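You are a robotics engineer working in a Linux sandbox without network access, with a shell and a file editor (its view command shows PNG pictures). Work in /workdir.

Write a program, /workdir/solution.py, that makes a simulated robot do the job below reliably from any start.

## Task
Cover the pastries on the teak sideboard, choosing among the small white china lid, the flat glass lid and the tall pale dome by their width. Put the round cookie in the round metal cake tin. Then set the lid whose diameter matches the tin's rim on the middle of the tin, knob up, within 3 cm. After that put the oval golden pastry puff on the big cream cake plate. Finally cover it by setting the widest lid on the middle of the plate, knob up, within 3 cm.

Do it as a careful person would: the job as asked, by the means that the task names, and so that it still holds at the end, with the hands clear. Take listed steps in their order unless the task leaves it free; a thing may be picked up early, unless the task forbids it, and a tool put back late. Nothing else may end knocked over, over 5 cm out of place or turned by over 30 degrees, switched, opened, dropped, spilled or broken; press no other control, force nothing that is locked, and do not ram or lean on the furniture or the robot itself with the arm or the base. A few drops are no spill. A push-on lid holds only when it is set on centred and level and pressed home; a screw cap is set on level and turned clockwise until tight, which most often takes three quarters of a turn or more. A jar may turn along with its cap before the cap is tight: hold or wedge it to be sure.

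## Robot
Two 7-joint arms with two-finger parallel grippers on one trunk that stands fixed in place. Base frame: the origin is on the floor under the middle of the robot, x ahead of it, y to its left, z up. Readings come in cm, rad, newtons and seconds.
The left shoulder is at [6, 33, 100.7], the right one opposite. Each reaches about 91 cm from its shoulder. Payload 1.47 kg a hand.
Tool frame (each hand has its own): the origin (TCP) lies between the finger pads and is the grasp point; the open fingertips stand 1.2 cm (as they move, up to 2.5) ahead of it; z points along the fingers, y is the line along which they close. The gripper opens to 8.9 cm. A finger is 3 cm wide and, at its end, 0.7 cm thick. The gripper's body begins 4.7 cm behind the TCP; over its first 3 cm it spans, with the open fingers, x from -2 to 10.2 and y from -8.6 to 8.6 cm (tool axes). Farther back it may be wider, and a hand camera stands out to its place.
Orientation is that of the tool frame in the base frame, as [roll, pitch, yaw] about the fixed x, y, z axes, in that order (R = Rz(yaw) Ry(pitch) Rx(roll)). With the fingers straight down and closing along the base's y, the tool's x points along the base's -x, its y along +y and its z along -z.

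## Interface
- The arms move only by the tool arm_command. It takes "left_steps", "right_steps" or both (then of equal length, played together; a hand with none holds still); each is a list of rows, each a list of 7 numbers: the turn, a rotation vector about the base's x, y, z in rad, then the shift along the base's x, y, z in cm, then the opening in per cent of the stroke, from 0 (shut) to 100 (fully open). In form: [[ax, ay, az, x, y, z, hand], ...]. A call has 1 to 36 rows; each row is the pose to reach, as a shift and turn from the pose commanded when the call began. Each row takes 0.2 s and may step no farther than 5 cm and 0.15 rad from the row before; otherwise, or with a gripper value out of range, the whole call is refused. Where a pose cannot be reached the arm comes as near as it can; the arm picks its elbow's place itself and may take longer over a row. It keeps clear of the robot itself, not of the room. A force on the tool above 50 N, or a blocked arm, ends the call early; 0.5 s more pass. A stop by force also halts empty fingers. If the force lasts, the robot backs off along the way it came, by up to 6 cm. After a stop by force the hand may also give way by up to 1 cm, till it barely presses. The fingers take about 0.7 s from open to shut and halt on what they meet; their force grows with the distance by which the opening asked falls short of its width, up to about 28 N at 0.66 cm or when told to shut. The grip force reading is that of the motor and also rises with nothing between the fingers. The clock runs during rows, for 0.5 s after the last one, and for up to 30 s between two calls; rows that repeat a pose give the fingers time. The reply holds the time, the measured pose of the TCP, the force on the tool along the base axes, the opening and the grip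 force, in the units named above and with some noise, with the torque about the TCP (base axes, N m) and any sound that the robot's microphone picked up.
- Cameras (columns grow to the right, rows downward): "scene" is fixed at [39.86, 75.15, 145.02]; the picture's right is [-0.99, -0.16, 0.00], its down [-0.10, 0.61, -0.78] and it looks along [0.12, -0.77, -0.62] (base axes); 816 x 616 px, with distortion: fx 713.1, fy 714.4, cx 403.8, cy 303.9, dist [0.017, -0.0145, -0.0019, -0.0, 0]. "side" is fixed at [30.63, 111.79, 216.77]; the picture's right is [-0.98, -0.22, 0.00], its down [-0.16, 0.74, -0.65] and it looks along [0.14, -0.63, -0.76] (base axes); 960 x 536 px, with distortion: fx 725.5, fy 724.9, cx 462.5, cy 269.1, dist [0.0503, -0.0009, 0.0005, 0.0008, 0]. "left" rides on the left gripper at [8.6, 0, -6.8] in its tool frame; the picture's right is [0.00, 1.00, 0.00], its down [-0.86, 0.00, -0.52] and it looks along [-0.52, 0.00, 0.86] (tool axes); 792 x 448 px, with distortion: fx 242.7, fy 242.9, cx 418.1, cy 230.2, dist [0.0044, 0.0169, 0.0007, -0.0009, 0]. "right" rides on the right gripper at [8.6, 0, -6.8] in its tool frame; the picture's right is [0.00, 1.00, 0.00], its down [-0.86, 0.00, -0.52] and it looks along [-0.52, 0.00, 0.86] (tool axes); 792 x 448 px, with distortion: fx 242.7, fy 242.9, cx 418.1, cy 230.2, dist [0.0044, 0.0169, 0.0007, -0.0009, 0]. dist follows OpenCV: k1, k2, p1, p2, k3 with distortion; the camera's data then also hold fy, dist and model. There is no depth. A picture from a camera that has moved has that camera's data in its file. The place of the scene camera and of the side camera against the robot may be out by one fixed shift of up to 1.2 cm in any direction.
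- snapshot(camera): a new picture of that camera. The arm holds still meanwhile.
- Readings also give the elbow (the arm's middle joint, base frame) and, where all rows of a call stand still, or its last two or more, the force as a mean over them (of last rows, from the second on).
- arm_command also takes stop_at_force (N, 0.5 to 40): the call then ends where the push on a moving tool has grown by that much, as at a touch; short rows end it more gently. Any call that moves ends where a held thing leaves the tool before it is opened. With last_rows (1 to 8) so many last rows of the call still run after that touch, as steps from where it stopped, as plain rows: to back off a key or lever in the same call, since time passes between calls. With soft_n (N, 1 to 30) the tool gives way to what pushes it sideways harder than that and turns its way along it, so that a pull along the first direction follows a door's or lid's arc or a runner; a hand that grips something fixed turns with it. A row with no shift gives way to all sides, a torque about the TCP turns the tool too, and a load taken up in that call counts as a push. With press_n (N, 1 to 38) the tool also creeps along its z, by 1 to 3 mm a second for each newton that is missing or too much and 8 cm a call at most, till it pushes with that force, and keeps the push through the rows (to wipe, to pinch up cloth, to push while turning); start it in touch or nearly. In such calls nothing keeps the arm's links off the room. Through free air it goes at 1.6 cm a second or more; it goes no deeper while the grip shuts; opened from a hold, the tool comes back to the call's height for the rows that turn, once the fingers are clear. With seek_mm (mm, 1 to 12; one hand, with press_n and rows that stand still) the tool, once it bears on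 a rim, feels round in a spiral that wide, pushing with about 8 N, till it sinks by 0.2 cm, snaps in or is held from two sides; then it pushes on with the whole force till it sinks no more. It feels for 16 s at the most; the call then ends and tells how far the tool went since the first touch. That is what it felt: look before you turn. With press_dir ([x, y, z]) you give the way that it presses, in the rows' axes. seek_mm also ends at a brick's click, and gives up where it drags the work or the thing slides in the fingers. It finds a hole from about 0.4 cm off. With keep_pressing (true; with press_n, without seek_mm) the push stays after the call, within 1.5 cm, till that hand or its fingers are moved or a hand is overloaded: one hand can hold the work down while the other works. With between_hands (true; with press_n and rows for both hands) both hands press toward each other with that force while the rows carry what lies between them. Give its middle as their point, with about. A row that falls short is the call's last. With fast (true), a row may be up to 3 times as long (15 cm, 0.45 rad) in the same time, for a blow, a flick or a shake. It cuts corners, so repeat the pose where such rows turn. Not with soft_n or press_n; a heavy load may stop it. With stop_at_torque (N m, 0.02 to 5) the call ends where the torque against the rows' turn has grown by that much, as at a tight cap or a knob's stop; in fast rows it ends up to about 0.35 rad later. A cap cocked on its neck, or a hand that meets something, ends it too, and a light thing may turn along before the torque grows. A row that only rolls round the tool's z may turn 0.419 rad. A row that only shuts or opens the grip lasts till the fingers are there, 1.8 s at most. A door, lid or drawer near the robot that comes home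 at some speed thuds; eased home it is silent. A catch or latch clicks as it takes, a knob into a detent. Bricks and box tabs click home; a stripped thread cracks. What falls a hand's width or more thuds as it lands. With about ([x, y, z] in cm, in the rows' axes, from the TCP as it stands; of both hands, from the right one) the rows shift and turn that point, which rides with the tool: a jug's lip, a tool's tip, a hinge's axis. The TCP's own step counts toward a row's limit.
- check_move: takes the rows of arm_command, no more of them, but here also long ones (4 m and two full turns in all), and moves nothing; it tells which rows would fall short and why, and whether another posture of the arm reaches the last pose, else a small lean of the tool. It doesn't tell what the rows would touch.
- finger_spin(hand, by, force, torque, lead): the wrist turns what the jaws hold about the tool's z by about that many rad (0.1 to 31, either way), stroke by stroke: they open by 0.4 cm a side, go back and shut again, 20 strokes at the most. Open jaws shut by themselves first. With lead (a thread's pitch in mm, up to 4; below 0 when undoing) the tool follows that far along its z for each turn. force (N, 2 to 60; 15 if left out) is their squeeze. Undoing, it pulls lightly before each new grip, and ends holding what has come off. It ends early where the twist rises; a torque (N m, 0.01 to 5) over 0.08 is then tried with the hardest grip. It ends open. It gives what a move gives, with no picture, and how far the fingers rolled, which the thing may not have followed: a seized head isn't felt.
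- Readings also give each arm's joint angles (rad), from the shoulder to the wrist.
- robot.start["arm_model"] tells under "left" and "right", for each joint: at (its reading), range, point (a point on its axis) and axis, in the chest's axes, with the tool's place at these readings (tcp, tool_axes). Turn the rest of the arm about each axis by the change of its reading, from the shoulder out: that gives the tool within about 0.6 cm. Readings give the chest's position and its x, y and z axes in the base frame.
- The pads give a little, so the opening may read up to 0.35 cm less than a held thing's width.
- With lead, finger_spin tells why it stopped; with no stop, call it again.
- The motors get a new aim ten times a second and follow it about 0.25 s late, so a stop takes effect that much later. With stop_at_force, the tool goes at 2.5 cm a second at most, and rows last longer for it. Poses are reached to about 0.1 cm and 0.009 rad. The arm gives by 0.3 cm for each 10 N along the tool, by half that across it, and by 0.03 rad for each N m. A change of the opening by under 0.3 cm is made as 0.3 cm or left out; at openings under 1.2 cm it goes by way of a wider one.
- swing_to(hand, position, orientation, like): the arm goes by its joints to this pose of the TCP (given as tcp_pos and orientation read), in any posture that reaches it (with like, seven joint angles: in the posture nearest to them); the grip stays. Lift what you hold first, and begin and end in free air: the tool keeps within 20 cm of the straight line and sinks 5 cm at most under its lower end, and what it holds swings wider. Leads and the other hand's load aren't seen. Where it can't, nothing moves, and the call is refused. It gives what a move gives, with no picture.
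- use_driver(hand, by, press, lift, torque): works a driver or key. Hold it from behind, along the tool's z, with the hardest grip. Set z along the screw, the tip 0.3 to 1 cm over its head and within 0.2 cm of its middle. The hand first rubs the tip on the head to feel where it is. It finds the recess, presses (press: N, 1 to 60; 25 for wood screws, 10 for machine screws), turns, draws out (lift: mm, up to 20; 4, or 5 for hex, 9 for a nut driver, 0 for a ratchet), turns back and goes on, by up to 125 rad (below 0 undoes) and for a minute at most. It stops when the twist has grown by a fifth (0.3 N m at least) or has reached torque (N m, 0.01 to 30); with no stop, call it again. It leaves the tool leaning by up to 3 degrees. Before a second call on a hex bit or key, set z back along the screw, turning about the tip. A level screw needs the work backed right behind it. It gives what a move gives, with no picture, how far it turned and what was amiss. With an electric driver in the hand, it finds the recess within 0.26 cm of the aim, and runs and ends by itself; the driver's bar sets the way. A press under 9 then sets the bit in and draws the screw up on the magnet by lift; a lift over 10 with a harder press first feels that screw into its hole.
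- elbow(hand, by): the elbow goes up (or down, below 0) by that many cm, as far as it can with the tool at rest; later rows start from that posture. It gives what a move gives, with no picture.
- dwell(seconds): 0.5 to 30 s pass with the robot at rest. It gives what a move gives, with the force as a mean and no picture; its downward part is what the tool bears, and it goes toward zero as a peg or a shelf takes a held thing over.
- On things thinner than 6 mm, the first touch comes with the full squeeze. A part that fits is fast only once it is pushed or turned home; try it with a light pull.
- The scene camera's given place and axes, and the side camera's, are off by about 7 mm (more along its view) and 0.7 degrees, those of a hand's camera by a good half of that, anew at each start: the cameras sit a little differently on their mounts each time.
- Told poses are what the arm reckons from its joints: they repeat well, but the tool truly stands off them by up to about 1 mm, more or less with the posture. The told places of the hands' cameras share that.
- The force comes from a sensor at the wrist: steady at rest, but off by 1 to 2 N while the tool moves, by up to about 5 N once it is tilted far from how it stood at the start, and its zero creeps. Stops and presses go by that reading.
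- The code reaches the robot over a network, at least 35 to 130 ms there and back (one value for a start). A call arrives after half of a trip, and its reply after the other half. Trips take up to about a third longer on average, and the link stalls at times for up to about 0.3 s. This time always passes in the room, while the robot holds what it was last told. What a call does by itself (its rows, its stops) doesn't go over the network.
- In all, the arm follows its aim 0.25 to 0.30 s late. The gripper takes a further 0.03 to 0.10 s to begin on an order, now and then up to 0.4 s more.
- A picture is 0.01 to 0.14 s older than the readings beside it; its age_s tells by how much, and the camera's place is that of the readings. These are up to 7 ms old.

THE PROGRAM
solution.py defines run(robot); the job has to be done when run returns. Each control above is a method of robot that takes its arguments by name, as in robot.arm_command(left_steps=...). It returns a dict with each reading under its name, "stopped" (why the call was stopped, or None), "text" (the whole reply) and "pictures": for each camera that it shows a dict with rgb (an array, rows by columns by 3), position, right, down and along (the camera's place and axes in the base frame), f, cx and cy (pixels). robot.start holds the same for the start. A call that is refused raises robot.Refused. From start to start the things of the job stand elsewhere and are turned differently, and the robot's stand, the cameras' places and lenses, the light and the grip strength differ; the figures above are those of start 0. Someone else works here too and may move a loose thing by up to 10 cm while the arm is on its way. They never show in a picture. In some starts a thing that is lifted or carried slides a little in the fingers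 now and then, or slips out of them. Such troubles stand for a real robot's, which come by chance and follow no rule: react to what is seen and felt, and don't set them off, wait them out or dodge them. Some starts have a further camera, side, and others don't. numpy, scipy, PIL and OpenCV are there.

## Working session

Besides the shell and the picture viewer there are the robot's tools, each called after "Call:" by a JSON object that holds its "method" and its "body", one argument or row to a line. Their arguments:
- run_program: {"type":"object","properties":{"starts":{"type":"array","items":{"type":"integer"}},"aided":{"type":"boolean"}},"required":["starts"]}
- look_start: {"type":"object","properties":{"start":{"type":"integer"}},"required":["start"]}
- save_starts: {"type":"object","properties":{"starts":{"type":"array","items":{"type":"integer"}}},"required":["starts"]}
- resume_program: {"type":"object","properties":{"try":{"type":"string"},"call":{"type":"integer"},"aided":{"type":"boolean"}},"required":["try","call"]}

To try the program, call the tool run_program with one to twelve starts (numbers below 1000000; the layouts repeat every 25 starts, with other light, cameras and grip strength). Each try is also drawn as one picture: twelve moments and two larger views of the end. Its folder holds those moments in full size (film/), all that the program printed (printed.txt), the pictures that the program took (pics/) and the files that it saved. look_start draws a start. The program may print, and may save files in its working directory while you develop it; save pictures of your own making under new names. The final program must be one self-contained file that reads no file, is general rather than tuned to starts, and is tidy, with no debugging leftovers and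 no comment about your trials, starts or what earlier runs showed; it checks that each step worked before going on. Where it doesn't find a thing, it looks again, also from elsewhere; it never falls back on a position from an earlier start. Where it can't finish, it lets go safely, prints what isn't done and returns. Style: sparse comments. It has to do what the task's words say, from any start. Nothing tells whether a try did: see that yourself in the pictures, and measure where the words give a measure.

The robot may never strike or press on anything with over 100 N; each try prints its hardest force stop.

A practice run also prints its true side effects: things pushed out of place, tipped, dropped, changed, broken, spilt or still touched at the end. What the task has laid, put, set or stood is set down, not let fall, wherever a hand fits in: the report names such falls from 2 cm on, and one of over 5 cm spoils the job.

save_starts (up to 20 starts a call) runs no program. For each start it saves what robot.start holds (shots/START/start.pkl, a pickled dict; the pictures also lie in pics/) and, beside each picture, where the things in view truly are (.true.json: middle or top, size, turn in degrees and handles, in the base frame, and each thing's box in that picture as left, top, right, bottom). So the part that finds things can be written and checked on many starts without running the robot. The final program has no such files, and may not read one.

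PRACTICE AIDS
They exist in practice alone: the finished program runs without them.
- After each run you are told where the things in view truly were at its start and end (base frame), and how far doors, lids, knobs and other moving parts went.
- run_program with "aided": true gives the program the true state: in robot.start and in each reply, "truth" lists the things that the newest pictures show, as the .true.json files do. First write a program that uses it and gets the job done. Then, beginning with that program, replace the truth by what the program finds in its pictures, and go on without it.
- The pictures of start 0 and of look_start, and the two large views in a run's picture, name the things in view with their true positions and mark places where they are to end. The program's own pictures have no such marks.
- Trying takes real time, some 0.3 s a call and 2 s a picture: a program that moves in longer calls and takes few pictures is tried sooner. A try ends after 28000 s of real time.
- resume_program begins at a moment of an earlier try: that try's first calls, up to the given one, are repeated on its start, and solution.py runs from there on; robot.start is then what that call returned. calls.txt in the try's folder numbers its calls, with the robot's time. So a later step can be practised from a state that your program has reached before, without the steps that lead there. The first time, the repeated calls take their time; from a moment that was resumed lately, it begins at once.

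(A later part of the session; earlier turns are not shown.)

```bash
cd /workdir && cat src/dev.py src/aided.py src/aided_tail.py src/inject.py; for f in replay.py rp.py fake.py moved.py realmoves.py slips.py slides.py; do echo "#### $f"; head -40 $f; done
```

```text
# ---- development only ----
import pickle, time, builtins
np.set_printoptions(precision=2, suppress=True, linewidth=200)
ARM_MODEL = {'left': {'at': [0.8676, -0.30264, -0.21555, 1.80868, -0.06336, 1.62909, -2.48378], 'range': [[-3.05433, 3.05433], [-2.02458, 2.05949], [-3.05433, 3.05433], [-0.05236, 3.15905], [-3.05433, 3.05433], [-1.65806, 3.10669], [-3.05433, 3.05433]], 'point': [[6.0, 33.0, 0.0], [6.0, 33.0, 0.0], [0.35, 39.66, 27.97], [4.38, 36.65, 29.5], [31.38, 16.41, 39.21], [31.38, 16.41, 39.21], [37.39, 11.76, 29.5]], 'axis': [[0.0, 0.0, -1.0], [0.7628, 0.6466, 0.0], [0.1927, -0.2273, -0.9546], [0.6132, 0.7874, -0.0637], [-0.7899, 0.6104, -0.058], [0.6115, 0.7913, -0.0005], [0.0005, 0.0003, 1.0]], 'slides': [False, False, False, False, False, False, False], 'tcp': [37.38, 11.76, 14.52], 'tool_axes': [[-1.0, 0.0001, 0.0005], [0.0001, 1.0, -0.0003], [-0.0005, -0.0003, -1.0]]}, 'right': {'at': [0.98489, -0.48014, -0.33982, 2.03331, -0.15446, 1.56486, -2.45987], 'range': [[-3.05433, 3.05433], [-2.02458, 2.05949], [-3.05433, 3.05433], [-0.05236, 3.15905], [-3.05433, 3.05433], [-1.65806, 3.10669], [-3.05433, 3.05433]], 'point': [[6.0, -33.0, 0.0], [6.0, -33.0, 0.0], [-1.48, -44.28, 25.99], [2.4, -41.59, 28.27], [29.78, -20.9, 35.73], [29.78, -20.9, 35.73], [35.68, -16.11, 26.03]], 'axis': [[0.0, 0.0, 1.0], [-0.8332, 0.553, 0.0], [-0.2554, -0.3849, 0.8869], [-0.6221, 0.7677, 0.154], [0.7764, 0.6303, -0.0059], [-0.6303, 0.7764, 0.0002], [-0.0001, 0.0002, -1.0]], 'slides': [False, False, False, False, False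, False, False], 'tcp': [35.68, -16.11, 11.05], 'tool_axes': [[-1.0, -0.0002, 0.0001], [-0.0002, 1.0, 0.0002], [-0.0001, 0.0002, -1.0]]}}
TRUE = {"cookie": "cashew cookie", "puff": "curry puff", "tin": "round cake tin", "plate": "cake plate", "glass lid": "glass pot lid", "dome": "cake dome", "china lid": "china mug lid"}
TRUTH, LOG = {}, []
def print(*a):
    builtins.print(*a, file=open("trace.txt", "a"))
    if str(a[0])[:4] in ("Tryi", "Stop", "DRAW", "SEEK", "DROP"): builtins.print(*a)
class Spy:
    def __init__(self, robot):
        self.robot, self.start, self.Refused, self.n = robot, dict(robot.start), robot.Refused, 0
        if "arm_model" not in self.start:
            self.start.update(arm_model=ARM_MODEL, pictures={})
            for c in ("scene", "left", "right"): self.start["pictures"][c] = self.snapshot(camera=c)["pictures"][c]
        if NO_SIDE: self.start["pictures"] = {c: p for c, p in self.start["pictures"].items() if c != "side"}
        self.note(robot.start)
    def note(self, reply):
        for t in reply.get("truth") or []: TRUTH[t["name"]] = t
        return reply
    def snapshot(self, **k):
        self.n += 1
        return self.note(self.robot.snapshot(**k))
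    def arm_command(self, **k):
        self.n += 1
        return self.robot.arm_command(**k)
def wrap_(cls, name):
    def deco(f):
        old = getattr(cls, name)
        setattr(cls, name, lambda self, *a, **k: f(old, self, *a, **k))
    return deco
@wrap_(Body, "send")
def _(old, self, hand, rows, **g):
    stopped = old(self, hand, rows, **g); r, p = self.reading, self.pose(hand)
    print(f"#{self.robot.n} {r['time']:.1f} {hand[0]} n{len(rows)} {p[:3]} {np.degrees(p[3:]).round()} F{r[hand + '_force']} gap {r[hand + '_finger_gap']} {r[hand + '_finger_force']}N {(stopped or '')[8:110]} {r.get('heard') or ''}")
    return stopped
@wrap_(Sight, "view")
def _(old, self, camera, picture=None):
    start = picture is not None
    picture = picture or self.robot.snapshot(camera=camera)["pictures"][camera]
    LOG.append(dict(cam=camera, n=self.robot.n, start=start, pic={k: v for k, v in picture.items() if k != "rgb"}, held=self.held and self.held.thing.name, truth=dict(TRUTH), errors=dict(self.errors), room=self.room and (*self.room.corner[:2], self.room.heading),
                    known={t.name: (t.at is not None and t.state(), t.lost) for t in self.things}, reading={k: v for k, v in self.reading.items() if k not in ("pictures", "truth", "arm_model")}))
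    pickle.dump(LOG, open("views.pkl", "wb"))
    return old(self, camera, picture)
@wrap_(Sight, "fit")
def _(old, self, thing, views, measure=False):
    t0 = time.process_time(); s, c, b = old(self, thing, views, measure); t = TRUTH.get(TRUE[thing.name])
    print(f"   FIT {thing.name} v{len(views)} #{self.robot.n} {c:.2f} (was {b:.2f}) {s[:3]} yaw {np.degrees(s[3]):.0f} lean {np.degrees(s[4:6]).round()} moved {thing.at is not None and np.linalg.norm(s[:3] - thing.at):.1f}",
          f"err {np.linalg.norm((s[:3] + tipping(s[4:6]) @ [0, 0, t['size'][2] / 2]) - t['centre']):.1f} tilt {t['tilt']}" if t else "", f"cpu {time.process_time() - t0:.1f}")
    return s, c, b
@wrap_(Sight, "seek")
def _(old, self, thing, measure=False):
    print("SEEK", thing.name); return old(self, thing, measure)
@wrap_(Job, "draw_out")
def _(old, self, thing, goal):
    print("DRAW", thing.name, thing.at, goal); return old(self, thing, goal)
@wrap_(Sight, "survey")
def _(old, self):
    old(self); print("ROOM", self.room.corner, np.degrees(self.room.heading).round(1), self.errors, self.trust, [t.width and round(t.width, 1) for t in self.things])
_run = run
def run(robot):
    _run(Spy(robot))
NO_SIDE = False


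import pickle, time, builtins
def print(*a):
    builtins.print(*a, file=open("trace.txt", "a"))
    if FAKE or str(a[0])[:4] in ("Tryi", "Not ", "STUC"): builtins.print(*a)
FAKE = "FAKE" in globals()
np.set_printoptions(precision=2, suppress=True, linewidth=200)
TRUE = {"cookie": "cashew cookie", "puff": "curry puff", "tin": "round cake tin", "plate": "cake plate", "glass lid": "glass pot lid", "dome": "cake dome"}


class Sight(Body):
    log, truth, sends = [], {}, []

    def cameras(self):
        return list(self.robot.start["pictures"])

    def note(self, reply):
        for t in reply.get("truth") or []:
            old = self.truth.get(t["name"])
            if old and t["name"] in TRUE.values() and np.linalg.norm(np.subtract(old["centre"], t["centre"])) > 0.25 and not (self.held and TRUE[self.held.thing.name] == t["name"]):
                print("   MOVED", t["name"], np.array(old["centre"]), "->", np.array(t["centre"]), "yaw", t.get("yaw"), "tilt", t.get("tilt"))
            self.truth[t["name"]] = t

    def use(self, things):
        for thing in things:
            t = self.truth.get(TRUE.get(thing.name))
            if t and t["centre"][2] < 60:
                raise SystemExit(thing.name + " is gone")
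            if t:
                thing.at, thing.yaw, thing.width = np.array([*t["centre"][:2], t["foot_top_z"][0]]), np.radians(t["yaw"]) * (thing.name == "puff"), np.mean(t["size"][:2])

    def record(self, cam, pic, things, held):
        self.log.append(dict(cam=cam, pic={k: v for k, v in pic.items() if k != "rgb"}, things=[t.name for t in things], held=held and held.thing.name,
                             reading={k: v for k, v in self.reading.items() if k not in ("pictures", "truth")}, truth=dict(self.truth)))
        pickle.dump(self.log, open("log.pkl", "wb"))

    def look(self, cameras, things, wanted=None):
        held = self.held
        for cam in cameras:
            reply = self.robot.snapshot(camera=cam)
            self.note(reply)
            self.record(cam, reply["pictures"][cam], things, held)
        self.use(things)
        return True

    def seek(self, thing):
        self.look(self.cameras(), [thing])

    def survey(self):
        self.note(self.robot.start)
        for cam, pic in self.robot.start["pictures"].items():
            self.record(cam, pic, self.things, None)
        self.use(self.things)
        p = self.truth["cake plate"]
        a = np.radians(p["yaw"] + 90)
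        self.room = Room(*(np.array(p["centre"]) + Rotation.from_euler("z", a).apply([45.5 - 63, -30.7 - 25, 0]))[:2], a)
        middle = (self.things[2].at + self.things[3].at) / 2
        self.hand = min(HANDS, key=lambda hand: np.linalg.norm(middle - self.arms[hand].points[0]))
        self.watch(self.room.to_base([19, 35, TOP]), 38)
        self.look([self.hand, "scene"], self.things)

    def send(self, hand, rows, **guard):
        before = self.reading
        stopped = super().send(hand, rows, **guard)
        self.sends.append(dict(hand=hand, rows=np.array(rows), q0=before[hand + "_joint angles"], reading={k: v for k, v in self.reading.items() if k not in ("pictures", "truth")}))
        pickle.dump(self.sends, open("sends.pkl", "wb"))
        r = self.reading
        p = self.pose(hand)
        print(f"{r['time']:.1f} {hand[0]} n{len(rows)} {p[:3]} {np.degrees(p[3:]).round()} F{r[hand + '_force']} gap {r[hand + '_finger_gap']} {r[hand + '_finger_force']}N {(stopped or '')[8:130]}")
        return stopped


_plan = Job.plan_grip
def plan_grip(self, hand, thing, goal, path, size):
    t0 = time.process_time(); g, v = _plan(self, hand, thing, goal, path, size)
    print(f"PLAN {thing.name} {hand} cost {v:.1f} hd {np.degrees(g.heading):.0f} tilt {np.degrees(g.tilt):.0f} roll {np.degrees(g.roll):.0f} swing {np.degrees(g.swing):.0f} shy {g.shy:.1f} short {g.short:.1f} aside {g.aside[:2]} span {g.span:.1f} skew {np.degrees(wrap(2 * (g.heading - thing.yaw)) / 2):.0f} V {np.array([p[0][:2] for p in path[1:3]]).ravel().round(1)} H {self.arch(thing, thing.at + path[-1][0], goal).round()} cpu {time.process_time() - t0:.2f}")
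    if v > 40:
        keys = np.stack([self.pose(hand), g.hover(), g.pose(thing.at), *g.drawn_out(), *self.way_over(g, g.drawn_out()[-1], thing.at + path[-1][0], goal)])[None]
        arm = self.arms[hand]; skip = between(keys[:, :2], 9, .5).shape[1] - 1; P = between(keys, 9, .5)
        fr, miss = arm.follow(self.joints(hand), P); mid, rad = arm.spheres([f[:, skip:] for f in fr], np.reshape(thing.opening(g.heading), (1, 1))); out = []
        for i, gp in enumerate(self.room.gaps(mid, self.solids(thing))):
            c = (outside(*gp) - rad)[0]; k = np.unravel_index(c.argmin(), c.shape)
            if c.min() < 1.5: out.append(f"s{i}:{c.min():.1f}@{k[0]}/b{k[1]}")
        print("PLAN    binds", *out, "miss", miss[0, skip:].max().round(2), "@", miss[0, skip:].argmax(), "of", P.shape[1] - skip)
    return g, v
Job.plan_grip = plan_grip

_choose = Job.choose_grip
def choose_grip(self, thing, goal):
    g, v = _choose(self, thing, goal); print(f"CHOSE {thing.name} {g.hand[0]}{v:.0f}" + "!" * bool(g.shaky())); return g, v
Job.choose_grip = choose_grip


# development only: let each thing go once on its way, to practise the recovery
DROP = {}
_send = Body.send
def send(self, hand, rows, **guard):
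    grip = self.held
    if not DROP:
        rng = np.random.default_rng(int(abs(self.robot.start["left_tcp_pos"][0]) * 1000) + SALT)
        DROP.update({n: rng.uniform(*r) for n, r in {"cookie": (6, 24), "glass lid": (15, 52), "puff": (15, 68), "dome": (14, 62)}.items()})
        DROP.update(zip(list(DROP), PLACES.get(self.robot.start['left_tcp_pos'][0], [])))
    if grip and self.holds(grip) and DROP[grip.thing.name] < 999 and not guard:
        gone = np.cumsum(np.linalg.norm(np.diff(rows[:, 3:], axis=0, prepend=np.zeros((1, 3))), axis=1))
        if gone[-1] > DROP[grip.thing.name]:
            k = int(np.argmax(gone > DROP[grip.thing.name])); DROP[grip.thing.name] = 9999
            rows = np.r_[rows, [rows[-1]] * 3][:k + 3]; op = np.full(len(rows), self.asked[hand] / STROKE * 100); op[k:] = min(100, (self.gap(hand) + 0.9) / STROKE * 100)
            self.reading = self.robot.arm_command(**{hand + "_steps": np.c_[rows, op].tolist()})
            print("DROP", grip.thing.name, self.held_at(grip)); _send(self, hand, np.zeros((1, 6)))
            return "the held thing left the tool"
        DROP[grip.thing.name] -= gone[-1]
    return _send(self, hand, rows, **guard)
Body.send = send
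SALT = 0
PLACES = {37.38: [9999, 9999, 40.0, 36.0], 37.65: [9999, 9999, 68.0, 62.0], 36.12: [12.0, 30.0, 22.0, 28.0], 38.24: [9999, 9999, 55.0, 48.0]}
#### replay.py
from ev3 import *; import types
st0=load(0)[0]
def groups(L,n0):
    g=[]
    for i,l in enumerate(L[n0:],n0):
        if g and (l['reading']['time']!=L[g[0]]['reading']['time'] or l['cam'] in [L[k]['cam'] for k in g]): yield g; g=[]
        g.append(i)
    if g: yield g
def run(d,L,n0,out):
    S=Sight(Rb(dict(st0,pictures={l['cam']:picture(l) for l in L[:n0]}))); S.reading=L[0]['reading']; S.cameras=['scene']+(['side'] if SIDE and 'side' in S.cameras else [])
    V={l['cam']:S.view(l['cam'],picture(l)) for l in L[:n0] if l['cam'] in S.cameras+list(HANDS)}; S.find_room(V.values())
    for t in S.things[::-1]: S.find(t,list(V.values()))
    G=list(groups(L,n0)); l=L[n0]; S.reading=l['reading']; S.hand=l['cam']; ov=S.view(S.hand,picture(l)); o=d[-11:]+' survey'
    def err(t,tr): return np.linalg.norm(t.at[:2]-tr['centre'][:2]),t.at[2]-tr['foot_top_z'][0]
    for t in S.things[::-1]:
        ok=S.find(t,[ov],True); tr=l['truth'].get(TRUE[t.name]); o+=f" {t.name[:2]} {np.sqrt(max(0,-S.value)):.2f}:"+(f"{err(t,tr)[0]:.1f}/w{t.width:.1f}" if ok and tr else '--')
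    for c in S.cameras: S.align_with_things(c,V[c])
    S.find_room([ov,*V.values()]); tr=Room(*true_room(l['truth'])); print(o,'room',(tr.from_base(S.room.to_base([20,10,0]))-[20,10,0])[:2].round(1),np.degrees(S.room.heading-tr.heading).round(1))
    by={t.name:t for t in S.things}; was=None; tcp={h:S.reading[h+'_tcp_pos'] for h in HANDS}
    for g in G[1:]:
        l=L[g[-1]]; S.reading=l['reading']; S.hand=max(HANDS,key=lambda h:np.linalg.norm(np.subtract(l['reading'][h+'_tcp_pos'],HOMES[h]))); truth=l['truth']
        S.held=l['held'] and types.SimpleNamespace(thing=by[l['held']])
        for n in {l['held'],was}-{None}: s=tstate(truth[TRUE[n]],n); by[n].at=s[:3]+np.r_[np.random.normal(0,.4,2),0]*(n!=l['held'])
        if was and not l['held']: by[was].fallen=truth[TRUE[was]].get('tilt',0)>3 or FALL
        was=l['held']; views=[S.view(L[k]['cam'],picture(L[k])) for k in g if L[k]['cam'] in S.cameras+[S.hand]]
        if not views: continue
        for n in l['things']:
            t=by[n]; tr=truth.get(TRUE[n]); 
            if not tr or t.at is None: continue
            if len(l['things'])==7 and n in('cookie','puff'): continue
            if FALSE and tr['centre'][2]<200 and (len(l['things'])<=2):
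                import copy; ghost=copy.copy(t); ghost.at=tstate(tr,n)[:3]; ghost.floor=None; ghost.radius=0; ghost.yaw=tstate(tr,n)[3]; probe=copy.copy(t); probe.at=None; probe.lost=True; probe.fallen=False; keep=S.things; S.things=[x for x in keep if x is not t]+[ghost]
                S.find(probe,views); S.things=keep
                if -S.value>.2**2: print('FALSE',d[-11:],g[0],n,len(views),l['held'],np.sqrt(-S.value).round(2),probe.at if probe.at is None else S.room.from_base(probe.at))
            e0=err(t,tr); old=t.at; t0=time.process_time(); ok=S.find(t,views); e=err(t,tr); covered=n=='tin' and np.linalg.norm(by['glass lid'].at-t.at)<8 or n=='plate' and np.linalg.norm(by['dome'].at-t.at)<6
            if t.knob and (any(t.lean) or tr['tilt']>2): print('FALLEN',d[-11:],g[0],n,len(views),ok,np.sqrt(max(0,-S.value)).round(2),'mid',t.at+tipping(t.lean)@[0,0,t.knob[1]/2],'lean',np.degrees(t.lean),'true',tr['centre'],tr['tilt'])
            t.fallen=False
            kind='held' if l['held'] else ('near' if len(l['things'])>1 else 'want') if len(views)==1 and L[g[0]]['cam'] in HANDS and len(g)==1 else 'after'
            out.append((d[-11:],g[0],n,kind+'+'*bool(covered),ok,np.sqrt(max(0,-S.value)),e0[0],*e,tr.get('tilt',0),time.process_time()-t0,np.degrees(wrap(2*(t.yaw-np.radians(tr['yaw'])))/2)*(n=='puff')))
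            if e[0]>1.2 and (t.floor or tr.get('tilt',0)<5): t.at=tstate(tr,n)[:3]
#### rp.py
"""Rebuild the program's state at logged pictures of a run."""
import glob,os,pickle,types,numpy as np,cv2,time
from data import module,TRUE
from lib_dev import load
np.set_printoptions(precision=2,suppress=True,linewidth=200)
M=module('a_model','b_view','c_motion','c_sight','d_job'); globals().update({k:v for k,v in M.items() if k[0]!='_'})
st0=load(0)[0]
def log(run):
    d='/workdir/runs/'+run; L=pickle.load(open(d+'/views.pkl','rb')); F=sorted(glob.glob(d+'/pics/*.png'),key=lambda f:int(os.path.basename(f).split('_')[0]))
    F=[f for f in F if not os.path.basename(f).startswith('000')]; k=0
    for l in L:
        if l['start']: l['file']=f"{d}/pics/000_{l['cam']}.png"
        else: l['file']=F[k]; k+=1; assert l['cam'] in l['file']
    return L
def picture(l): return dict(l['pic'],rgb=cv2.imread(l['file'])[:,:,::-1].copy())
def at(L,ns,side=True):
    S=Job(types.SimpleNamespace(start=dict(st0,pictures={l['cam']:picture(l) for l in L if l['start']})))
    G=[l for l in L if l['n'] in ns and not l['start']]; l=G[-1]; S.reading=l['reading']; S.errors=l['errors']; S.trust=dict.fromkeys(HANDS,1); S.room=Room(*l['room'])
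    for t in S.things:
        s,lost=l['known'][t.name]
        if s is not False: t.settle(s)
        t.lost=lost
    S.by={t.name:t for t in S.things}; S.held=l['held'] and types.SimpleNamespace(thing=S.by[l['held']]); S.truth=l['truth']
    return S,[S.view(l['cam'],picture(l)) for l in G if side or l['cam']!='side'],G
def draw(l,view,thing,state,col=(0,255,0),im=None):
    im=cv2.imread(l['file']) if im is None else im
    for rings in ([thing.rings]+([[(0,thing.knob[0],thing.pinch[2])]] if thing.knob else [])):
        cv2.polylines(im,[view.pixels(outline(rings,state[None],view.eye,np.array([0.]),48)[0,:,0]).astype(np.int32)],True,col,1)
    return im
def mont(ims,cols,sc=1,out='m.png'):
    ims=[cv2.resize(i,None,fx=sc,fy=sc,interpolation=cv2.INTER_AREA) for i in ims]; H=max(i.shape[0] for i in ims); W=max(i.shape[1] for i in ims)
    o=np.zeros((-(-len(ims)//cols)*H,cols*W,3),np.uint8)
    for k,i in enumerate(ims): o[k//cols*H:k//cols*H+i.shape[0],k%cols*W:k%cols*W+i.shape[1]]=i
    cv2.imwrite('/workdir/'+out,o)
#### fake.py
"""Kinematic stand-in for the simulator: fake.py [-m SEED] [-q] starts..."""
import sys,time,copy,os,io,contextlib,re,numpy as np
from lib_dev import load
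from data import module,true_room,TRUE,base
from scipy.spatial.transform import Rotation as Rot
K={}; exec(open('/workdir/parts/kin0.py').read(),K)
class Fake:
    class Refused(Exception): pass
    def __init__(s,n,M):
        s.M=M; st,th=load(n); s.start=dict(st); s.room=M['Room'](*true_room(th)); s.true={}
        S=dict(zip(TRUE,[None,None,(59,0),(63,25),(79,1),(72.7,-19),(52,42)]))
        for t in M['known_things']():
            if S[t.name]: t.at=s.room.to_base([S[t.name][0]-45.5,S[t.name][1]+30.7,83])
            else: t.at=np.r_[th[TRUE[t.name]]['centre'][:2],83]; t.yaw=np.radians(th[TRUE[t.name]]['yaw'])
            s.true[t.name]=t
        s.k={h:K['Kin'](st,h) for h in('left','right')}; s.q={h:np.array(st[h+'_joint angles']) for h in s.k}; s.g={h:8.88 for h in s.k}; s.held={h:None for h in s.k}; s.t=0
        s.arms={h:M['Arm'](st,h) for h in s.k}; s.worst={}; s.job=None
    def low(s,k,v,*tag):
        if v<s.worst.get(k,(99,))[0]: s.worst[k]=(round(float(v),1),*tag)
    def read(s,stop=None):
        r={'time':s.t,'stopped':stop}
        for h in s.k:
            p,R,_,_=s.k[h].fk(s.q[h]); r[h+'_tcp_pos']=p[0].tolist(); r[h+'_orientation']=Rot.from_matrix(R[0]).as_euler('xyz').tolist(); r[h+'_joint angles']=s.q[h].tolist(); r[h+'_finger_gap']=round(s.g[h],2); r[h+'_finger_force']=8*bool(s.held[h])
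        return r
    def arm_command(s,left_steps=None,right_steps=None,stop_at_force=None,press_n=None,press_dir=None):
        h='left' if left_steps else 'right'; rows=np.array(left_steps or right_steps); k=s.k[h]; p0,R0=[a[0] for a in k.fk(s.q[h])[:2]]; M=s.M; stop=None
        assert len(rows)<=36; prev=np.zeros(7); j=s.job
        for row in rows:
            assert np.linalg.norm(row[3:6]-prev[3:6])<=5 and (Rot.from_rotvec(row[:3])*Rot.from_rotvec(prev[:3]).inv()).magnitude()<=.15,(row,prev)
            if press_n: s.drag.at=s.drag.at+(row-prev)[3:6]*[1,1,0]
            s.t+=max(.2,np.linalg.norm(row[3:6]-prev[3:6])/2.5 if stop_at_force else 0); prev=row
            s.q[h]=k.ik(p0+row[3:6],Rot.from_rotvec(row[:3]).as_matrix()@R0,s.q[h],6)[0][0]; p,R=[a[0] for a in k.fk(s.q[h])[:2]]
            g=row[6]/100*8.88; tip=p+R[:,2]*M['fingertip'](s.g[h]); hd=np.arctan2(R[1,0],R[0,0])
            if s.held[h] and g>s.g[h]+.01: s.held[h]=None
            if not s.held[h]:
                if g<s.g[h]-.2:
                    for t in s.true.values():
                        if t.pinch and np.linalg.norm(t.at+[0,0,t.pinch[2]]-p)<3 and g<t.span(hd): s.held[h]=(t,R.T@(t.at+[0,0,t.pinch[2]]-p),t.yaw-hd); g=t.span(hd); s.R0=R; s.at0=t.at
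                s.g[h]=g
            else:
#### moved.py
import sys; from fake import *
os.chdir('/tmp'); which=int(sys.argv[1]); N=int(sys.argv[2]); rng=np.random.default_rng(which); res=[]
for trial in range(N):
    n=int(rng.integers(25)); M={'__name__':'__main__','FAKE':1}; exec(compile(build('a_model','c_motion','aided','d_job'),'sol','exec'),M); M['print']=lambda *a:None
    r=Fake(n,M); j=M['Job'](r); r.job=j; j.held=None; j.mishaps=[]; j.survey(); ck,pf,tin,pl,_,gl,dm=j.things
    steps=[(ck,tin),(gl,tin),(pf,pl),(dm,pl)]
    for t,v in steps[:which]: t.at=j.seat(t,v)
    t,v=steps[which]; at=t.at
    for _ in range(999):
        a=rng.uniform(0,6.28); p=at+rng.uniform(3,10)*np.array([np.cos(a),np.sin(a),0]); u=j.room.from_base(p)
        if u[0]>t.radius*.8+.5 and u[1]>t.radius+.5 and u[0]<(41 if which==1 else 37-t.radius) and all(np.linalg.norm((p-o.at)[:2])>o.radius+t.radius+.3 for o in j.things if o is not t and o.at is not None): break
    else: continue
    t.at=p; t.yaw+=rng.uniform(-.4,.4); goal=j.seat(t,v); M['HOPELESS']=1e9; vals=[]; pg=j.plan_grip
    def plan(*a): g,val=pg(*a); vals.append((val,g)); return g,val
    j.plan_grip=plan; j.choose_grip(t,goal,j.way_out(t,goal)); val,g=min(vals,key=lambda x:x[0]); res.append((round(val),n,(u[:2]+[45.5,-30.7]).round().astype(int).tolist(),round(np.degrees(g.tilt))))
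res.sort(); print(which,len(res),'median',res[len(res)//2][0],[x for x in res if x[0]>70])
#### realmoves.py
import glob,re,numpy as np
n=0
for f in sorted(glob.glob('runs/*/trace.txt')):
    txt=open(f).read(); m=re.search(r'^ROOM \[\s*(\S+)\s+(\S+).*?\] (\S+)',txt,re.M)
    if not m: continue
    n+=1; c=np.array([float(m[1]),float(m[2])]); h=np.radians(float(m[3])); R=np.array([[np.cos(h),np.sin(h)],[-np.sin(h),np.cos(h)]])
    last={}; held=set(); out=[]; cur=None
    for l in txt[m.start():].split('\n'):
        if l.startswith('CHOSE') or l.startswith('PLAN ') and 'binds' not in l: cur=l.split()[1]
        k=re.search(r'gap ([\d.]+) ([\d.]+)N',l)
        if k and float(k[2])>3: last.pop(cur,None)
        k=re.match(r'\s+FIT (\w+)(?: lid)? v\d #\d+ ([\d.]+) \(was ([\d.]+)\) \[\s*(\S+)\s+(\S+)\s+(\S+)\s*\].*?(?:err ([\d.]+))? (?:tilt|cpu)',l)
        if k and float(k[2])>.5 and (k[7] is None or float(k[7])<1.2):
            p=R@(np.array([float(k[4]),float(k[5])])-c)
            if k[1] in last and 2.5<np.linalg.norm(p-last[k[1]])<11.5: out.append(f"{k[1]} {last[k[1]].round()}->{p.round()} ({np.linalg.norm(p-last[k[1]]):.0f})")
            last[k[1]]=p
    if out: print(f[5:-10],*out,sep=' | ')
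print(n)
#### slips.py
import glob,re
n=0
for f in sorted(glob.glob('runs/*/trace.txt')):
    if f[5:8]<'014': continue
    cur=None; out=[]; lines=open(f).read().split('\n'); n+=1
    for i,l in enumerate(lines):
        if l.startswith('CHOSE') or l.startswith('PLAN ') and not 'binds' in l: cur=l.split()[1]
        if ('left the tool' in l) or l.startswith('DROP'):
            nxt=[m[0] for x in lines[i:i+14] if 'FIT '+str(cur) in x for m in [re.search(r'tilt \S+',x)] if m]
            z=re.search(r'\[(.*?)\]',l); z=z[1].split()[2] if z else '?'
            out.append(f"{'D' if l.startswith('DROP') else ''}{cur} z{z} "+(nxt[0] if nxt else ''))
    if out: print(f[5:-10],*out,sep=' | ')
print(n)
#### slides.py
import glob,re,sys
for f in sorted(glob.glob('runs/*/trace.txt')):
    if f<'runs/'+(sys.argv[1] if len(sys.argv)>1 else '0'): continue
    name=None; z0=None; out=[]; prev=None
    for l in open(f):
        if l.startswith(('CHOSE','PLAN')) and not l.startswith('PLAN  '): name=l.split()[1]
        m=re.match(r'#(\d+) ([\d.]+) (\w) n(\d+) \[(.*?)\] \[(.*?)\] F\[(.*?)\] gap ([\d.]+) ([\d.]+)N(.*)',l)
        if not m: continue
        n=int(m[4]); p=[float(x) for x in m[5].split()]; gap=float(m[8]); F=float(m[9]); fz=float(m[7].split(',')[2])
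        if z0 is None and n==1 and F>1.5 and gap>1: z0=p[2]; k=0; fs=[]; rise=[]
        elif z0 is not None:
            if 'left the tool' in m[10] or F<1.5 and n>1: out.append(f'{name}:SLIP@{len(fs)}'); z0=None
            elif n==1 and F<1.5:
                if fs: out.append(f'{name}:{prev[2]-z0:.1f}'+(f'(f{fs[0]:.0f})' if name in('glass','dome') else ''))
                z0=None
            elif n>1: fs.append(fz)
        prev=p
    print(f[5:-10],*out)
```

```bash
cd /workdir && ls runs/083_start6110 && head -c 5000 runs/083_start6110/calls.txt | cut -c1-260; echo; cat ck.sh dg.sh fq.sh tr.sh around.sh; cat data.py; cat lib_dev.py; sed -n 40,200p fake.py; ls parts
```

```text
calls.txt
film
film.png
pics
printed.txt
solution.py
1 8.3 s arm_command
2 13.0 s arm_command
3 13.1 s snapshot
4 21.4 s arm_command
5 21.5 s snapshot
6 21.6 s snapshot
7 21.8 s snapshot
8 26.3 s arm_command
9 26.4 s snapshot
10 28.4 s arm_command
11 30.5 s arm_command
12 31.4 s arm_command
13 31.5 s snapshot
14 31.8 s snapshot
15 31.9 s snapshot
16 34.3 s arm_command
17 35.3 s arm_command
18 36.4 s arm_command
19 37.5 s arm_command
20 38.7 s arm_command
21 40.0 s arm_command
22 43.9 s arm_command
23 44.9 s arm_command
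24 46.2 s arm_command
25 46.3 s snapshot
26 46.4 s snapshot
27 46.5 s snapshot
28 51.4 s arm_command
29 51.5 s snapshot
30 51.7 s snapshot
31 51.9 s snapshot
32 57.0 s arm_command
33 57.1 s snapshot
34 59.0 s arm_command
35 61.3 s arm_command
36 62.1 s arm_command
37 62.2 s snapshot
38 62.3 s snapshot
39 62.5 s snapshot
40 65.3 s arm_command
41 66.7 s arm_command
42 68.0 s arm_command
43 69.2 s arm_command
44 72.1 s arm_command
45 72.2 s snapshot
46 72.4 s snapshot
47 72.5 s snapshot
48 75.9 s arm_command
49 78.2 s arm_command
50 79.5 s arm_command
51 80.5 s arm_command
52 81.8 s arm_command
53 81.9 s snapshot
54 82.0 s snapshot
55 82.1 s snapshot
56 90.8 s arm_command
57 90.8 s snapshot
58 91.0 s snapshot
59 91.1 s snapshot
60 95.2 s arm_command
61 95.3 s snapshot
62 97.4 s arm_command
63 97.5 s snapshot
64 97.7 s snapshot
65 97.8 s snapshot
66 100.7 s arm_command
67 101.7 s arm_command
68 106.0 s arm_command
69 108.9 s arm_command
70 109.0 s snapshot
71 109.1 s snapshot
72 109.2 s snapshot
73 110.6 s arm_command
74 111.8 s arm_command
75 113.5 s arm_command
76 114.6 s arm_command
77 115.8 s arm_command
78 115.9 s snapshot
79 116.0 s snapshot
80 116.2 s snapshot
81 126.2 s arm_command
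82 126.3 s snapshot
83 126.4 s snapshot
84 126.6 s snapshot
85 130.6 s arm_command
86 130.6 s snapshot
87 132.7 s arm_command
88 132.8 s snapshot
89 133.0 s snapshot
90 133.1 s snapshot
91 134.9 s arm_command
92 136.5 s arm_command
93 137.6 s arm_command
94 138.5 s arm_command
95 141.2 s arm_command
96 142.2 s arm_command
97 144.5 s arm_command
98 146.6 s arm_command
99 147.7 s arm_command
100 148.9 s arm_command
101 149.0 s snapshot
102 149.2 s snapshot
103 149.3 s snapshot
104 155.9 s arm_command
105 156.0 s snapshot
106 156.1 s snapshot
107 156.2 s snapshot
108 161.0 s arm_command
109 161.1 s snapshot
110 163.2 s arm_command
111 163.3 s snapshot
112 163.4 s snapshot
113 163.5 s snapshot
114 165.5 s arm_command
115 167.1 s arm_command
116 168.1 s arm_command
117 170.0 s arm_command
118 171.7 s arm_command
119 172.7 s arm_command
120 174.0 s arm_command
121 174.1 s snapshot
122 174.2 s snapshot
123 174.3 s snapshot
124 179.1 s arm_command
125 179.1 s snapshot
126 179.3 s snapshot
127 179.4 s snapshot
128 183.5 s arm_command
129 183.6 s snapshot
130 185.7 s arm_command
131 185.8 s snapshot
132 185.9 s snapshot
133 186.1 s snapshot
134 187.8 s arm_command
135 189.5 s arm_command
136 190.7 s arm_command
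137 192.4 s arm_command
138 197.5 s arm_command
139 197.6 s snapshot
140 197.7 s snapshot
141 197.8 s snapshot
142 199.1 s arm_command
143 201.3 s arm_command
144 204.7 s arm_command
145 205.8 s arm_command
146 207.2 s arm_command
147 207.3 s snapshot
148 207.4 s snapshot
149 207.6 s snapshot
150 212.7 s arm_command
151 212.8 s snapshot
152 213.0 s snapshot
153 213.1 s snapshot
154 213.9 s snapshot
155 214.0 s snapshot
156 214.2 s snapshot
157 216.4 s arm_command
158 216.5 s snapshot
159 216.7 s snapshot
160 216.8 s snapshot
161 220.8 s arm_command
162 220.9 s snapshot
163 223.0 s arm_command
164 223.1 s snapshot
165 223.2 s snapshot
166 223.3 s snapshot
167 225.4 s arm_command
168 226.7 s arm_command
169 228.9 s arm_command
170 234.2 s arm_command
171 234.3 s snapshot
172 234.4 s snapshot
173 234.5 s snapshot
174 236.8 s arm_command
175 238.1 s arm_command
176 239.7 s arm_command
177 240.7 s arm_command
178 242.0 s arm_command
179 242.1 s snapshot
180 242.2 s snapshot
181 242.3 s snapshot
182 245.9 s arm_command
183 246.0 s snapshot
184 246.1 s snapshot
185 246.2 s snapshot

#!/bin/bash
export OMP_NUM_THREADS=1 OPENBLAS_NUM_THREADS=1
cd /workdir; python ckfake.py $1 $(seq 0 12) > /tmp/c1.txt 2>&1 & python ckfake.py $1 $(seq 13 24) > /tmp/c2.txt 2>&1; wait; cat /tmp/c1.txt /tmp/c2.txt > $2
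#!/bin/bash
# digest: choices, bumps, stops
for r in "$@"; do echo "== $r"; awk '/^PLAN [a-z]/{p[$0]=1; last[$2 substr($3,1,1) substr($4,1,1)]=$0} /^CHOSE/{printf "%s ", $2 ($2=="glass"?$4:$3); next} /^Try|^Stop|^DRAW|^SEEK/{printf "\n   %s\n", substr($0,1,60); next}
/^#/{ g=$0; sub(/.*gap /,"",g); split(g,a," "); f=a[2]+0; s=$0; sub(/ F\[.*/,"",s); gsub(/  */," ",s);
 if ($0 ~ /left the|blocked|fell|above/) printf "\n   %s gap %s %s LEFT", s, a[1], a[2];
 else if ($0 ~ /changed by/ && f<1 && $4!="n" && a[1]>4.5 && a[1]<6.2) printf "\n   %s BUMP\n", s;
 else if (f>1.5 && pf<=1.5) printf "\n   %s gap %s %s\n", s, a[1], a[2]; pf=f }' runs/$r/trace.txt | grep -v '^ *$'; done
#!/bin/bash
export OMP_NUM_THREADS=1 OPENBLAS_NUM_THREADS=1
cd /workdir; python fake.py -q "$@" $(seq 0 12) > /tmp/f1.txt 2>&1 & python fake.py -q "$@" $(seq 13 24) > /tmp/f2.txt 2>&1; wait; cat /tmp/f1.txt /tmp/f2.txt | paste - - | sed 's/  */ /g; s/\t//; s/glass lid/gl/g; s/cookie/ck/g; s/[(),'"'"']/ /g; s/  */ /g'
#!/bin/bash
# short digest of a trace
for r in "$@"; do echo "== $r"; awk '/^CHOSE/ || /^DROP/ || /^Try/ || /^Stop/ || /^DRAW/ || /^SEEK/ {print substr($0,1,130)} /FIT/ { m=0; for(i=1;i<=NF;i++){ if($i=="moved") m=$(i+1); } c=0; for(i=1;i<=NF;i++) if($i=="(was") c=$(i-1); if (m>1.5 && c>0.33 && $0 !~ /#0 /) print substr($0,1,150) } /^#/ { if (($0 ~ /gap/) && ($0 ~ / n1 /) ) { g=$0; sub(/.*gap /,"",g); split(g,a," "); f=a[2]+0; if (f>1.5) print $1, "close", a[1], a[2] } if ($0 ~ /left the|blocked|fell|above 50|exceed/) print substr($0,1,170) }' runs/$r/trace.txt; done
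#!/bin/bash
# lines round each retry
grep -E '^#|^Try|CHOSE|^PLAN    |^Stop' runs/$1/trace.txt | sed 's/the force on the tool changed.*/TOUCH/; s/the commanded.*//' | cut -c1-150 | grep -B${2:-7} -A${3:-2} -E '^Try|^Stop'
import glob,pickle,os,numpy as np,cv2
from lib_dev import load
from scipy.spatial.transform import Rotation
TRUE={"cookie":"cashew cookie","puff":"curry puff","tin":"round cake tin","plate":"cake plate","glass lid":"glass pot lid","dome":"cake dome","china lid":"china mug lid"}
def module(*parts):
    M={'__name__':'sol'}; exec(compile(''.join(open(f'/workdir/src/{p}.py').read() for p in parts),'sol','exec'),M); return M
def true_room(th):
    p=th['cake plate']; a=np.radians(p['yaw']+90); return (*(np.array(p['centre'])+Rotation.from_euler('z',a).apply([45.5-63,-30.7-25,0]))[:2],a)
def base(t): return np.array([*t['centre'][:2],t['centre'][2]-t['size'][2]/2])
def shots():
    for d in sorted(glob.glob('/workdir/shots/*'),key=lambda d:int(os.path.basename(d)) if os.path.basename(d).isdigit() else -1):
        if os.path.exists(d+'/start.pkl'): n=int(os.path.basename(d)); yield n,*load(n)
def logs(pattern):
    for d in sorted(glob.glob('/workdir/runs/'+pattern)):
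        if not os.path.exists(d+'/log.pkl'): continue
        L=pickle.load(open(d+'/log.pkl','rb')); F=sorted(glob.glob(d+'/pics/*.png')); n0=sum(os.path.basename(f).startswith('000') for f in F)
        F=[f"{d}/pics/000_{l['cam']}.png" for l in L[:n0]]+F[n0:]
        for l,f in zip(L,F): assert l['cam'] in f; l['file']=f
        yield d,L,n0
def picture(l): return dict(l['pic'],rgb=cv2.imread(l['file'])[:,:,::-1].copy())
import pickle, json, glob, numpy as np, cv2
def load(s):
    st=pickle.load(open(f'/workdir/shots/{s}/start.pkl','rb'))
    th={}
    for f in glob.glob(f'/workdir/shots/{s}/pics/*.true.json'):
        for t in json.load(open(f))['things']: th[t['name']]=t
    return st,th
np.set_printoptions(precision=2,suppress=True,linewidth=160)
def Kd(p): return np.array([[p['f'],0,p['cx']],[0,p.get('fy',p['f']),p['cy']],[0,0,1.]]),np.array(p.get('dist',[0]*5),float)
def Rc(p): return np.array([p['right'],p['down'],p['along']],float)
def proj(p,X):
    X=np.atleast_2d(X).astype(float); K,d=Kd(p)
    return cv2.projectPoints((X-p['position'])@Rc(p).T,np.zeros(3),np.zeros(3),K,d)[0][:,0]
def rays(p,uv):
    K,d=Kd(p); n=cv2.undistortPoints(np.atleast_2d(uv).astype(float)[:,None],K,d)[:,0]
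    r=np.c_[n,np.ones(len(n))]@Rc(p); return r/np.linalg.norm(r,axis=1)[:,None]
def onz(p,uv,z):
    r=rays(p,uv); o=np.array(p['position']); return o+r*((z-o[2])/r[:,2])[:,None]
def toS(th):
    "base -> frame of layout 0"
    a=np.radians(-90-th['cake plate']['yaw']); R=np.array([[np.cos(a),-np.sin(a),0],[np.sin(a),np.cos(a),0],[0,0,1]])
    t=np.array([63,25,83.9])-R@th['cake plate']['centre']; return R,t
def camS(p,th):
    R,t=toS(th); q=dict(p); q['position']=R@p['position']+t
    for k in ('right','down','along'): q[k]=R@p[k]
    return q
def tri(obs):
    A=np.zeros((3,3));b=np.zeros(3)
    for p,uv in obs:
        r=rays(p,uv)[0]; M=np.eye(3)-np.outer(r,r); A+=M; b+=M@p['position']
    return np.linalg.solve(A,b)
def loadpic(f):
    p=json.load(open(f.replace('.png','.json')))
    for k in ('position','right','down','along'): p[k]=np.array(p[k],float)
    p['rgb']=cv2.imread(f)[:,:,::-1].copy(); return p
            else:
                t,o,y=s.held[h]; t.at=p+R@o-[0,0,t.pinch[2]]; t.yaw=hd+y; s.low('brink',s.room.from_base(t.at)[0],t.name)
                if t.knob and not stop_at_force:
                    a=np.arange(48)*np.pi/24; turn=R@s.R0.T; rim=p+R@o+(np.c_[t.radius*np.cos(a),t.radius*np.sin(a),0*a]-[0,0,t.pinch[2]])@turn.T
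                    for u in s.true.values():
                        for x,y,z,_,_,hh,rr,_ in (u.solids() if u is not t else []):
                            d=np.hypot(rim[:,0]-x,rim[:,1]-y)-rr
                            if np.linalg.norm(t.at-s.at0)>2.5:
                                s.low('over',np.where(d<0,rim[:,2]-z-hh,9).min(),t.name,u.name); s.low('side',np.where(rim[:,2]<z+hh,d,9).min(),t.name,u.name)
                    if t.height<3:
                        pts=np.r_[rim+turn@[0,0,.6],p+R@o+(np.c_[5.3*np.cos(a),5.3*np.sin(a),0*a+1.2]-[0,0,t.pinch[2]])@turn.T]; s.low('roof',np.where(s.room.from_base(pts)[:,0]>37.0,87.5-pts[:,2],9).min())
                if stop_at_force and t.at[2]<{'cookie':83.3,'glass lid':89}.get(t.name,84.1): stop='touch'
            if stop_at_force and tip[2]-1.5*abs(R[2,0])<83: stop='touch'
            if stop_at_force and s.g[h]<.1:
                for t in s.true.values():
                    if np.linalg.norm((t.at-tip)[:2])<t.radius+1 and tip[2]-1.5*abs(R[2,0])<t.at[2]+t.height: stop='touch'; s.drag=t
            mid,rad=s.arms[h].spheres(s.arms[h].forward(s.q[h][None]),s.g[h]); cl=[(M['outside'](*gp)-rad).min() for gp in s.room.gaps(mid,s.room.furniture)]
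            s.low('furn',min(cl),int(np.argmin(cl)),'b%d'%np.argmin((M['outside'](*list(s.room.gaps(mid,s.room.furniture))[int(np.argmin(cl))])-rad)),getattr(s,'target','-'),'t%.0f'%s.t,'held'*bool(s.held[h]))
            for t in s.true.values():
                if t is not s.true.get(getattr(s,'target',None)): s.low('thing',min((M['outside'](*gp)-rad).min() for gp in s.room.gaps(mid,np.array(t.solids()))),t.name)
            o=M['other'](h); m2,r2=s.arms[o].spheres(s.arms[o].forward(s.q[o][None]),s.g[o]); D=np.linalg.norm(mid[0][:,None]-m2[0],axis=2)-rad[:,None]-r2; s.low('arm',D.min(),h,'b%d/%d'%np.unravel_index(D.argmin(),D.shape),'t%.0f'%s.t,getattr(s,'target','-'))
            if stop: break
        s.t+=.6; return s.read(stop)
    def shove(s,name,rng):
        t=s.true[name]
        for _ in range(200):
            a=rng.uniform(0,7); d=rng.uniform(5,10)*np.array([np.cos(a),np.sin(a),0]); ok=True
            for f in np.linspace(.2,1,5):
                q=t.at+f*d; u,v,_=s.room.from_base(q)
                ok&=1.5+t.radius*.7<u<(46 if t.height<3 else 38.5)-t.radius and v>t.radius and all(np.linalg.norm((q-o.at)[:2])>t.radius+o.radius+.3 for o in s.true.values() if o is not t)
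            if ok: t.at=t.at+d; t.yaw+=rng.uniform(-.3,.3); return f"shove {name} to {s.room.from_base(t.at)[:2].round(1)}"
if __name__=='__main__':
    A=sys.argv[1:]; seed=int(A.pop(A.index('-m')+1)) if '-m' in A else None
    for n in [int(a) for a in A if a[0]!='-']:
        M=module('a_model','b_view','c_motion','c_sight','d_job'); M['time']=time; exec(open('/workdir/src/aided_tail.py').read(),M); r=Fake(n,M); J=M['Job']; rng=np.random.default_rng([n,seed or 0]); shoved=set()
        J.view=lambda *a:None; J.fit=lambda self,t,*a:(r.true[t.name].state(),1,1 if t.at is not None and np.linalg.norm(t.at-r.true[t.name].at)<.5 else 0)
        J.find_room=lambda self,v:setattr(self,'room',r.room); J.align_with_things=lambda *a:None
        ap=J.approach
        def approach(self,g):
            if seed is not None and g.thing.name not in shoved: shoved.add(g.thing.name); print('PLAN',r.shove(g.thing.name,rng))
            return ap(self,g)
        J.approach=approach; br=J.try_once
        def once(self,t,*a): r.target=t.name; return br(self,t,*a)
        J.try_once=once; do=J.draw_out
        def draw(self,t,g): print('PLAN DRAW'); return do(self,t,g)
        cl=J.clearing
        def clearing(self,t): g=cl(self,t); print(f'PLAN CLEAR {t.name} {np.linalg.norm(g-t.at):.0f}'); return g
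        J.clearing=clearing
        J.draw_out=draw
        j=J(r); r.job=j; t0=time.process_time(); o=io.StringIO()
        try:
            with contextlib.redirect_stdout(o): j.do()
        except M["Stuck"] as e: o.write(f'STUCK {e}\n')
        L=[re.sub(r' cpu .*|aside \[.*?\] |PLAN ','',l) for l in o.getvalue().splitlines()]
        print(f'== {n} t={r.t:.0f} cpu={time.process_time()-t0:.0f}',*(f"{k}{v}" for k,v in r.worst.items()))
        if '-q' in A:
            print('     ',*(l.replace('CHOSE ','')+' |' for l in L if l[:4] in('CHOS','DRAW','STUC','Tryi','CLEA')))
        else: print('\n'.join(L))
body0.py
ex1.py
ex2.py
kin0.py
mot0.py
```

```bash
cd /workdir && python realmoves.py | tail -70; python slips.py | tail -60
```

```text
014_start48 | cookie [ 4. 15.]->[ 9. 17.] (6) | cookie [ 9. 17.]->[12. 19.] (4)
018_start13 | puff [16. 46.]->[14. 57.] (10)
024_start13 | cookie [10. 15.]->[ 4. 17.] (6)
026_start318 | puff [11.  7.]->[14. 15.] (9)
028_start109 | cookie [ 4. 13.]->[5. 7.] (6)
028_start219 | puff [9. 5.]->[14. 11.] (7)
028_start402 | cookie [ 9. 17.]->[16. 19.] (7)
052_start3023 | puff [13.  7.]->[ 7. 15.] (10)
072_start4009 | cookie [ 3. 13.]->[10.  7.] (10)
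077_start5035 | puff [6. 6.]->[14.  5.] (9)
70
014_start46 | puff z89.03 tilt 0 | dome z101.56 tilt 0
016_start104 | puff z97.9 tilt 0
016_start108 | puff z97.6 
016_start122 | glass z96.74 tilt 6 | puff z87.23 tilt 0 | puff z? tilt 0 | puff z87.9 tilt 0 | puff z86.18 tilt 0 | puff z89.21 tilt 0
018_start0 | Dcookie z90.39 tilt 0 | Dglass z91.46 tilt 17 | Dpuff z94.77 tilt 0 | Ddome z94.83 tilt 16
018_start13 | Dcookie z90.36 tilt 0 | Dglass z91.38 tilt 0 | Dpuff z94.85 tilt 173 | Ddome z94.8 tilt 3
018_start22 | Dcookie z90.47 tilt 0 | Dglass z91.4 tilt 0 | Dpuff z94.84 tilt 81 | Ddome z94.87 tilt 32
018_start5 | Dcookie z90.39 tilt 0 | Dpuff z94.75 tilt 34 | Ddome z94.81 tilt 23
019_start0 | puff z86.09 tilt 12 | Dpuff z90.94 tilt 12
019_start1 | Dpuff z86.16 tilt 0 | Ddome z92.34 tilt 19
019_start13 | Ddome z88.01 tilt 1
019_start3 | Dcookie z90.44 tilt 0 | Dglass z90.37 tilt 0 | Dpuff z93.47 tilt 0 | Ddome z94.87 tilt 26
024_start13 | dome z98.89 tilt 0
026_start306 | puff z86.12 tilt 0
028_start109 | cookie z86.06 tilt 0 | cookie z88.14 tilt 0 | cookie z93.15 tilt 0
028_start219 | puff z86.62 tilt 0 | puff z95.1 tilt 180
028_start308 | dome z99.32 tilt 0
028_start410 | cookie z93.31 tilt 0 | puff z87.32 tilt 0
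030_start308 | puff z85.56 tilt 0
030_start402 | puff z85.54 tilt 0
030_start410 | cookie z88.28 tilt 0 | cookie z86.82 tilt 0 | cookie z93.31 tilt 0
030_start412 | puff z86.86 tilt 0
030_start423 | puff z86.54 tilt 0 | puff z? tilt 0
032_start35 | None z87.36  | None z88.29  | None z85.73 
032_start410 | None z86.3 
051_start3021 | puff z86.25 tilt 0
052_start3035 | glass z92.21 tilt 0 | puff z85.8 tilt 0 | puff z85.75 tilt 0 | puff z85.86 tilt 0
052_start3060 | puff z87.28 tilt 0
065_start4002 | None z85.51  | None z85.59  | None z85.51  | None z85.57  | None z85.62  | None z85.73 
072_start2021 | cookie z85.42 tilt 0
072_start4009 | cookie z88.29 tilt 0
072_start4010 | puff z85.84 tilt 0 | puff z85.91 tilt 0 | puff z86.7 tilt 0
69
```

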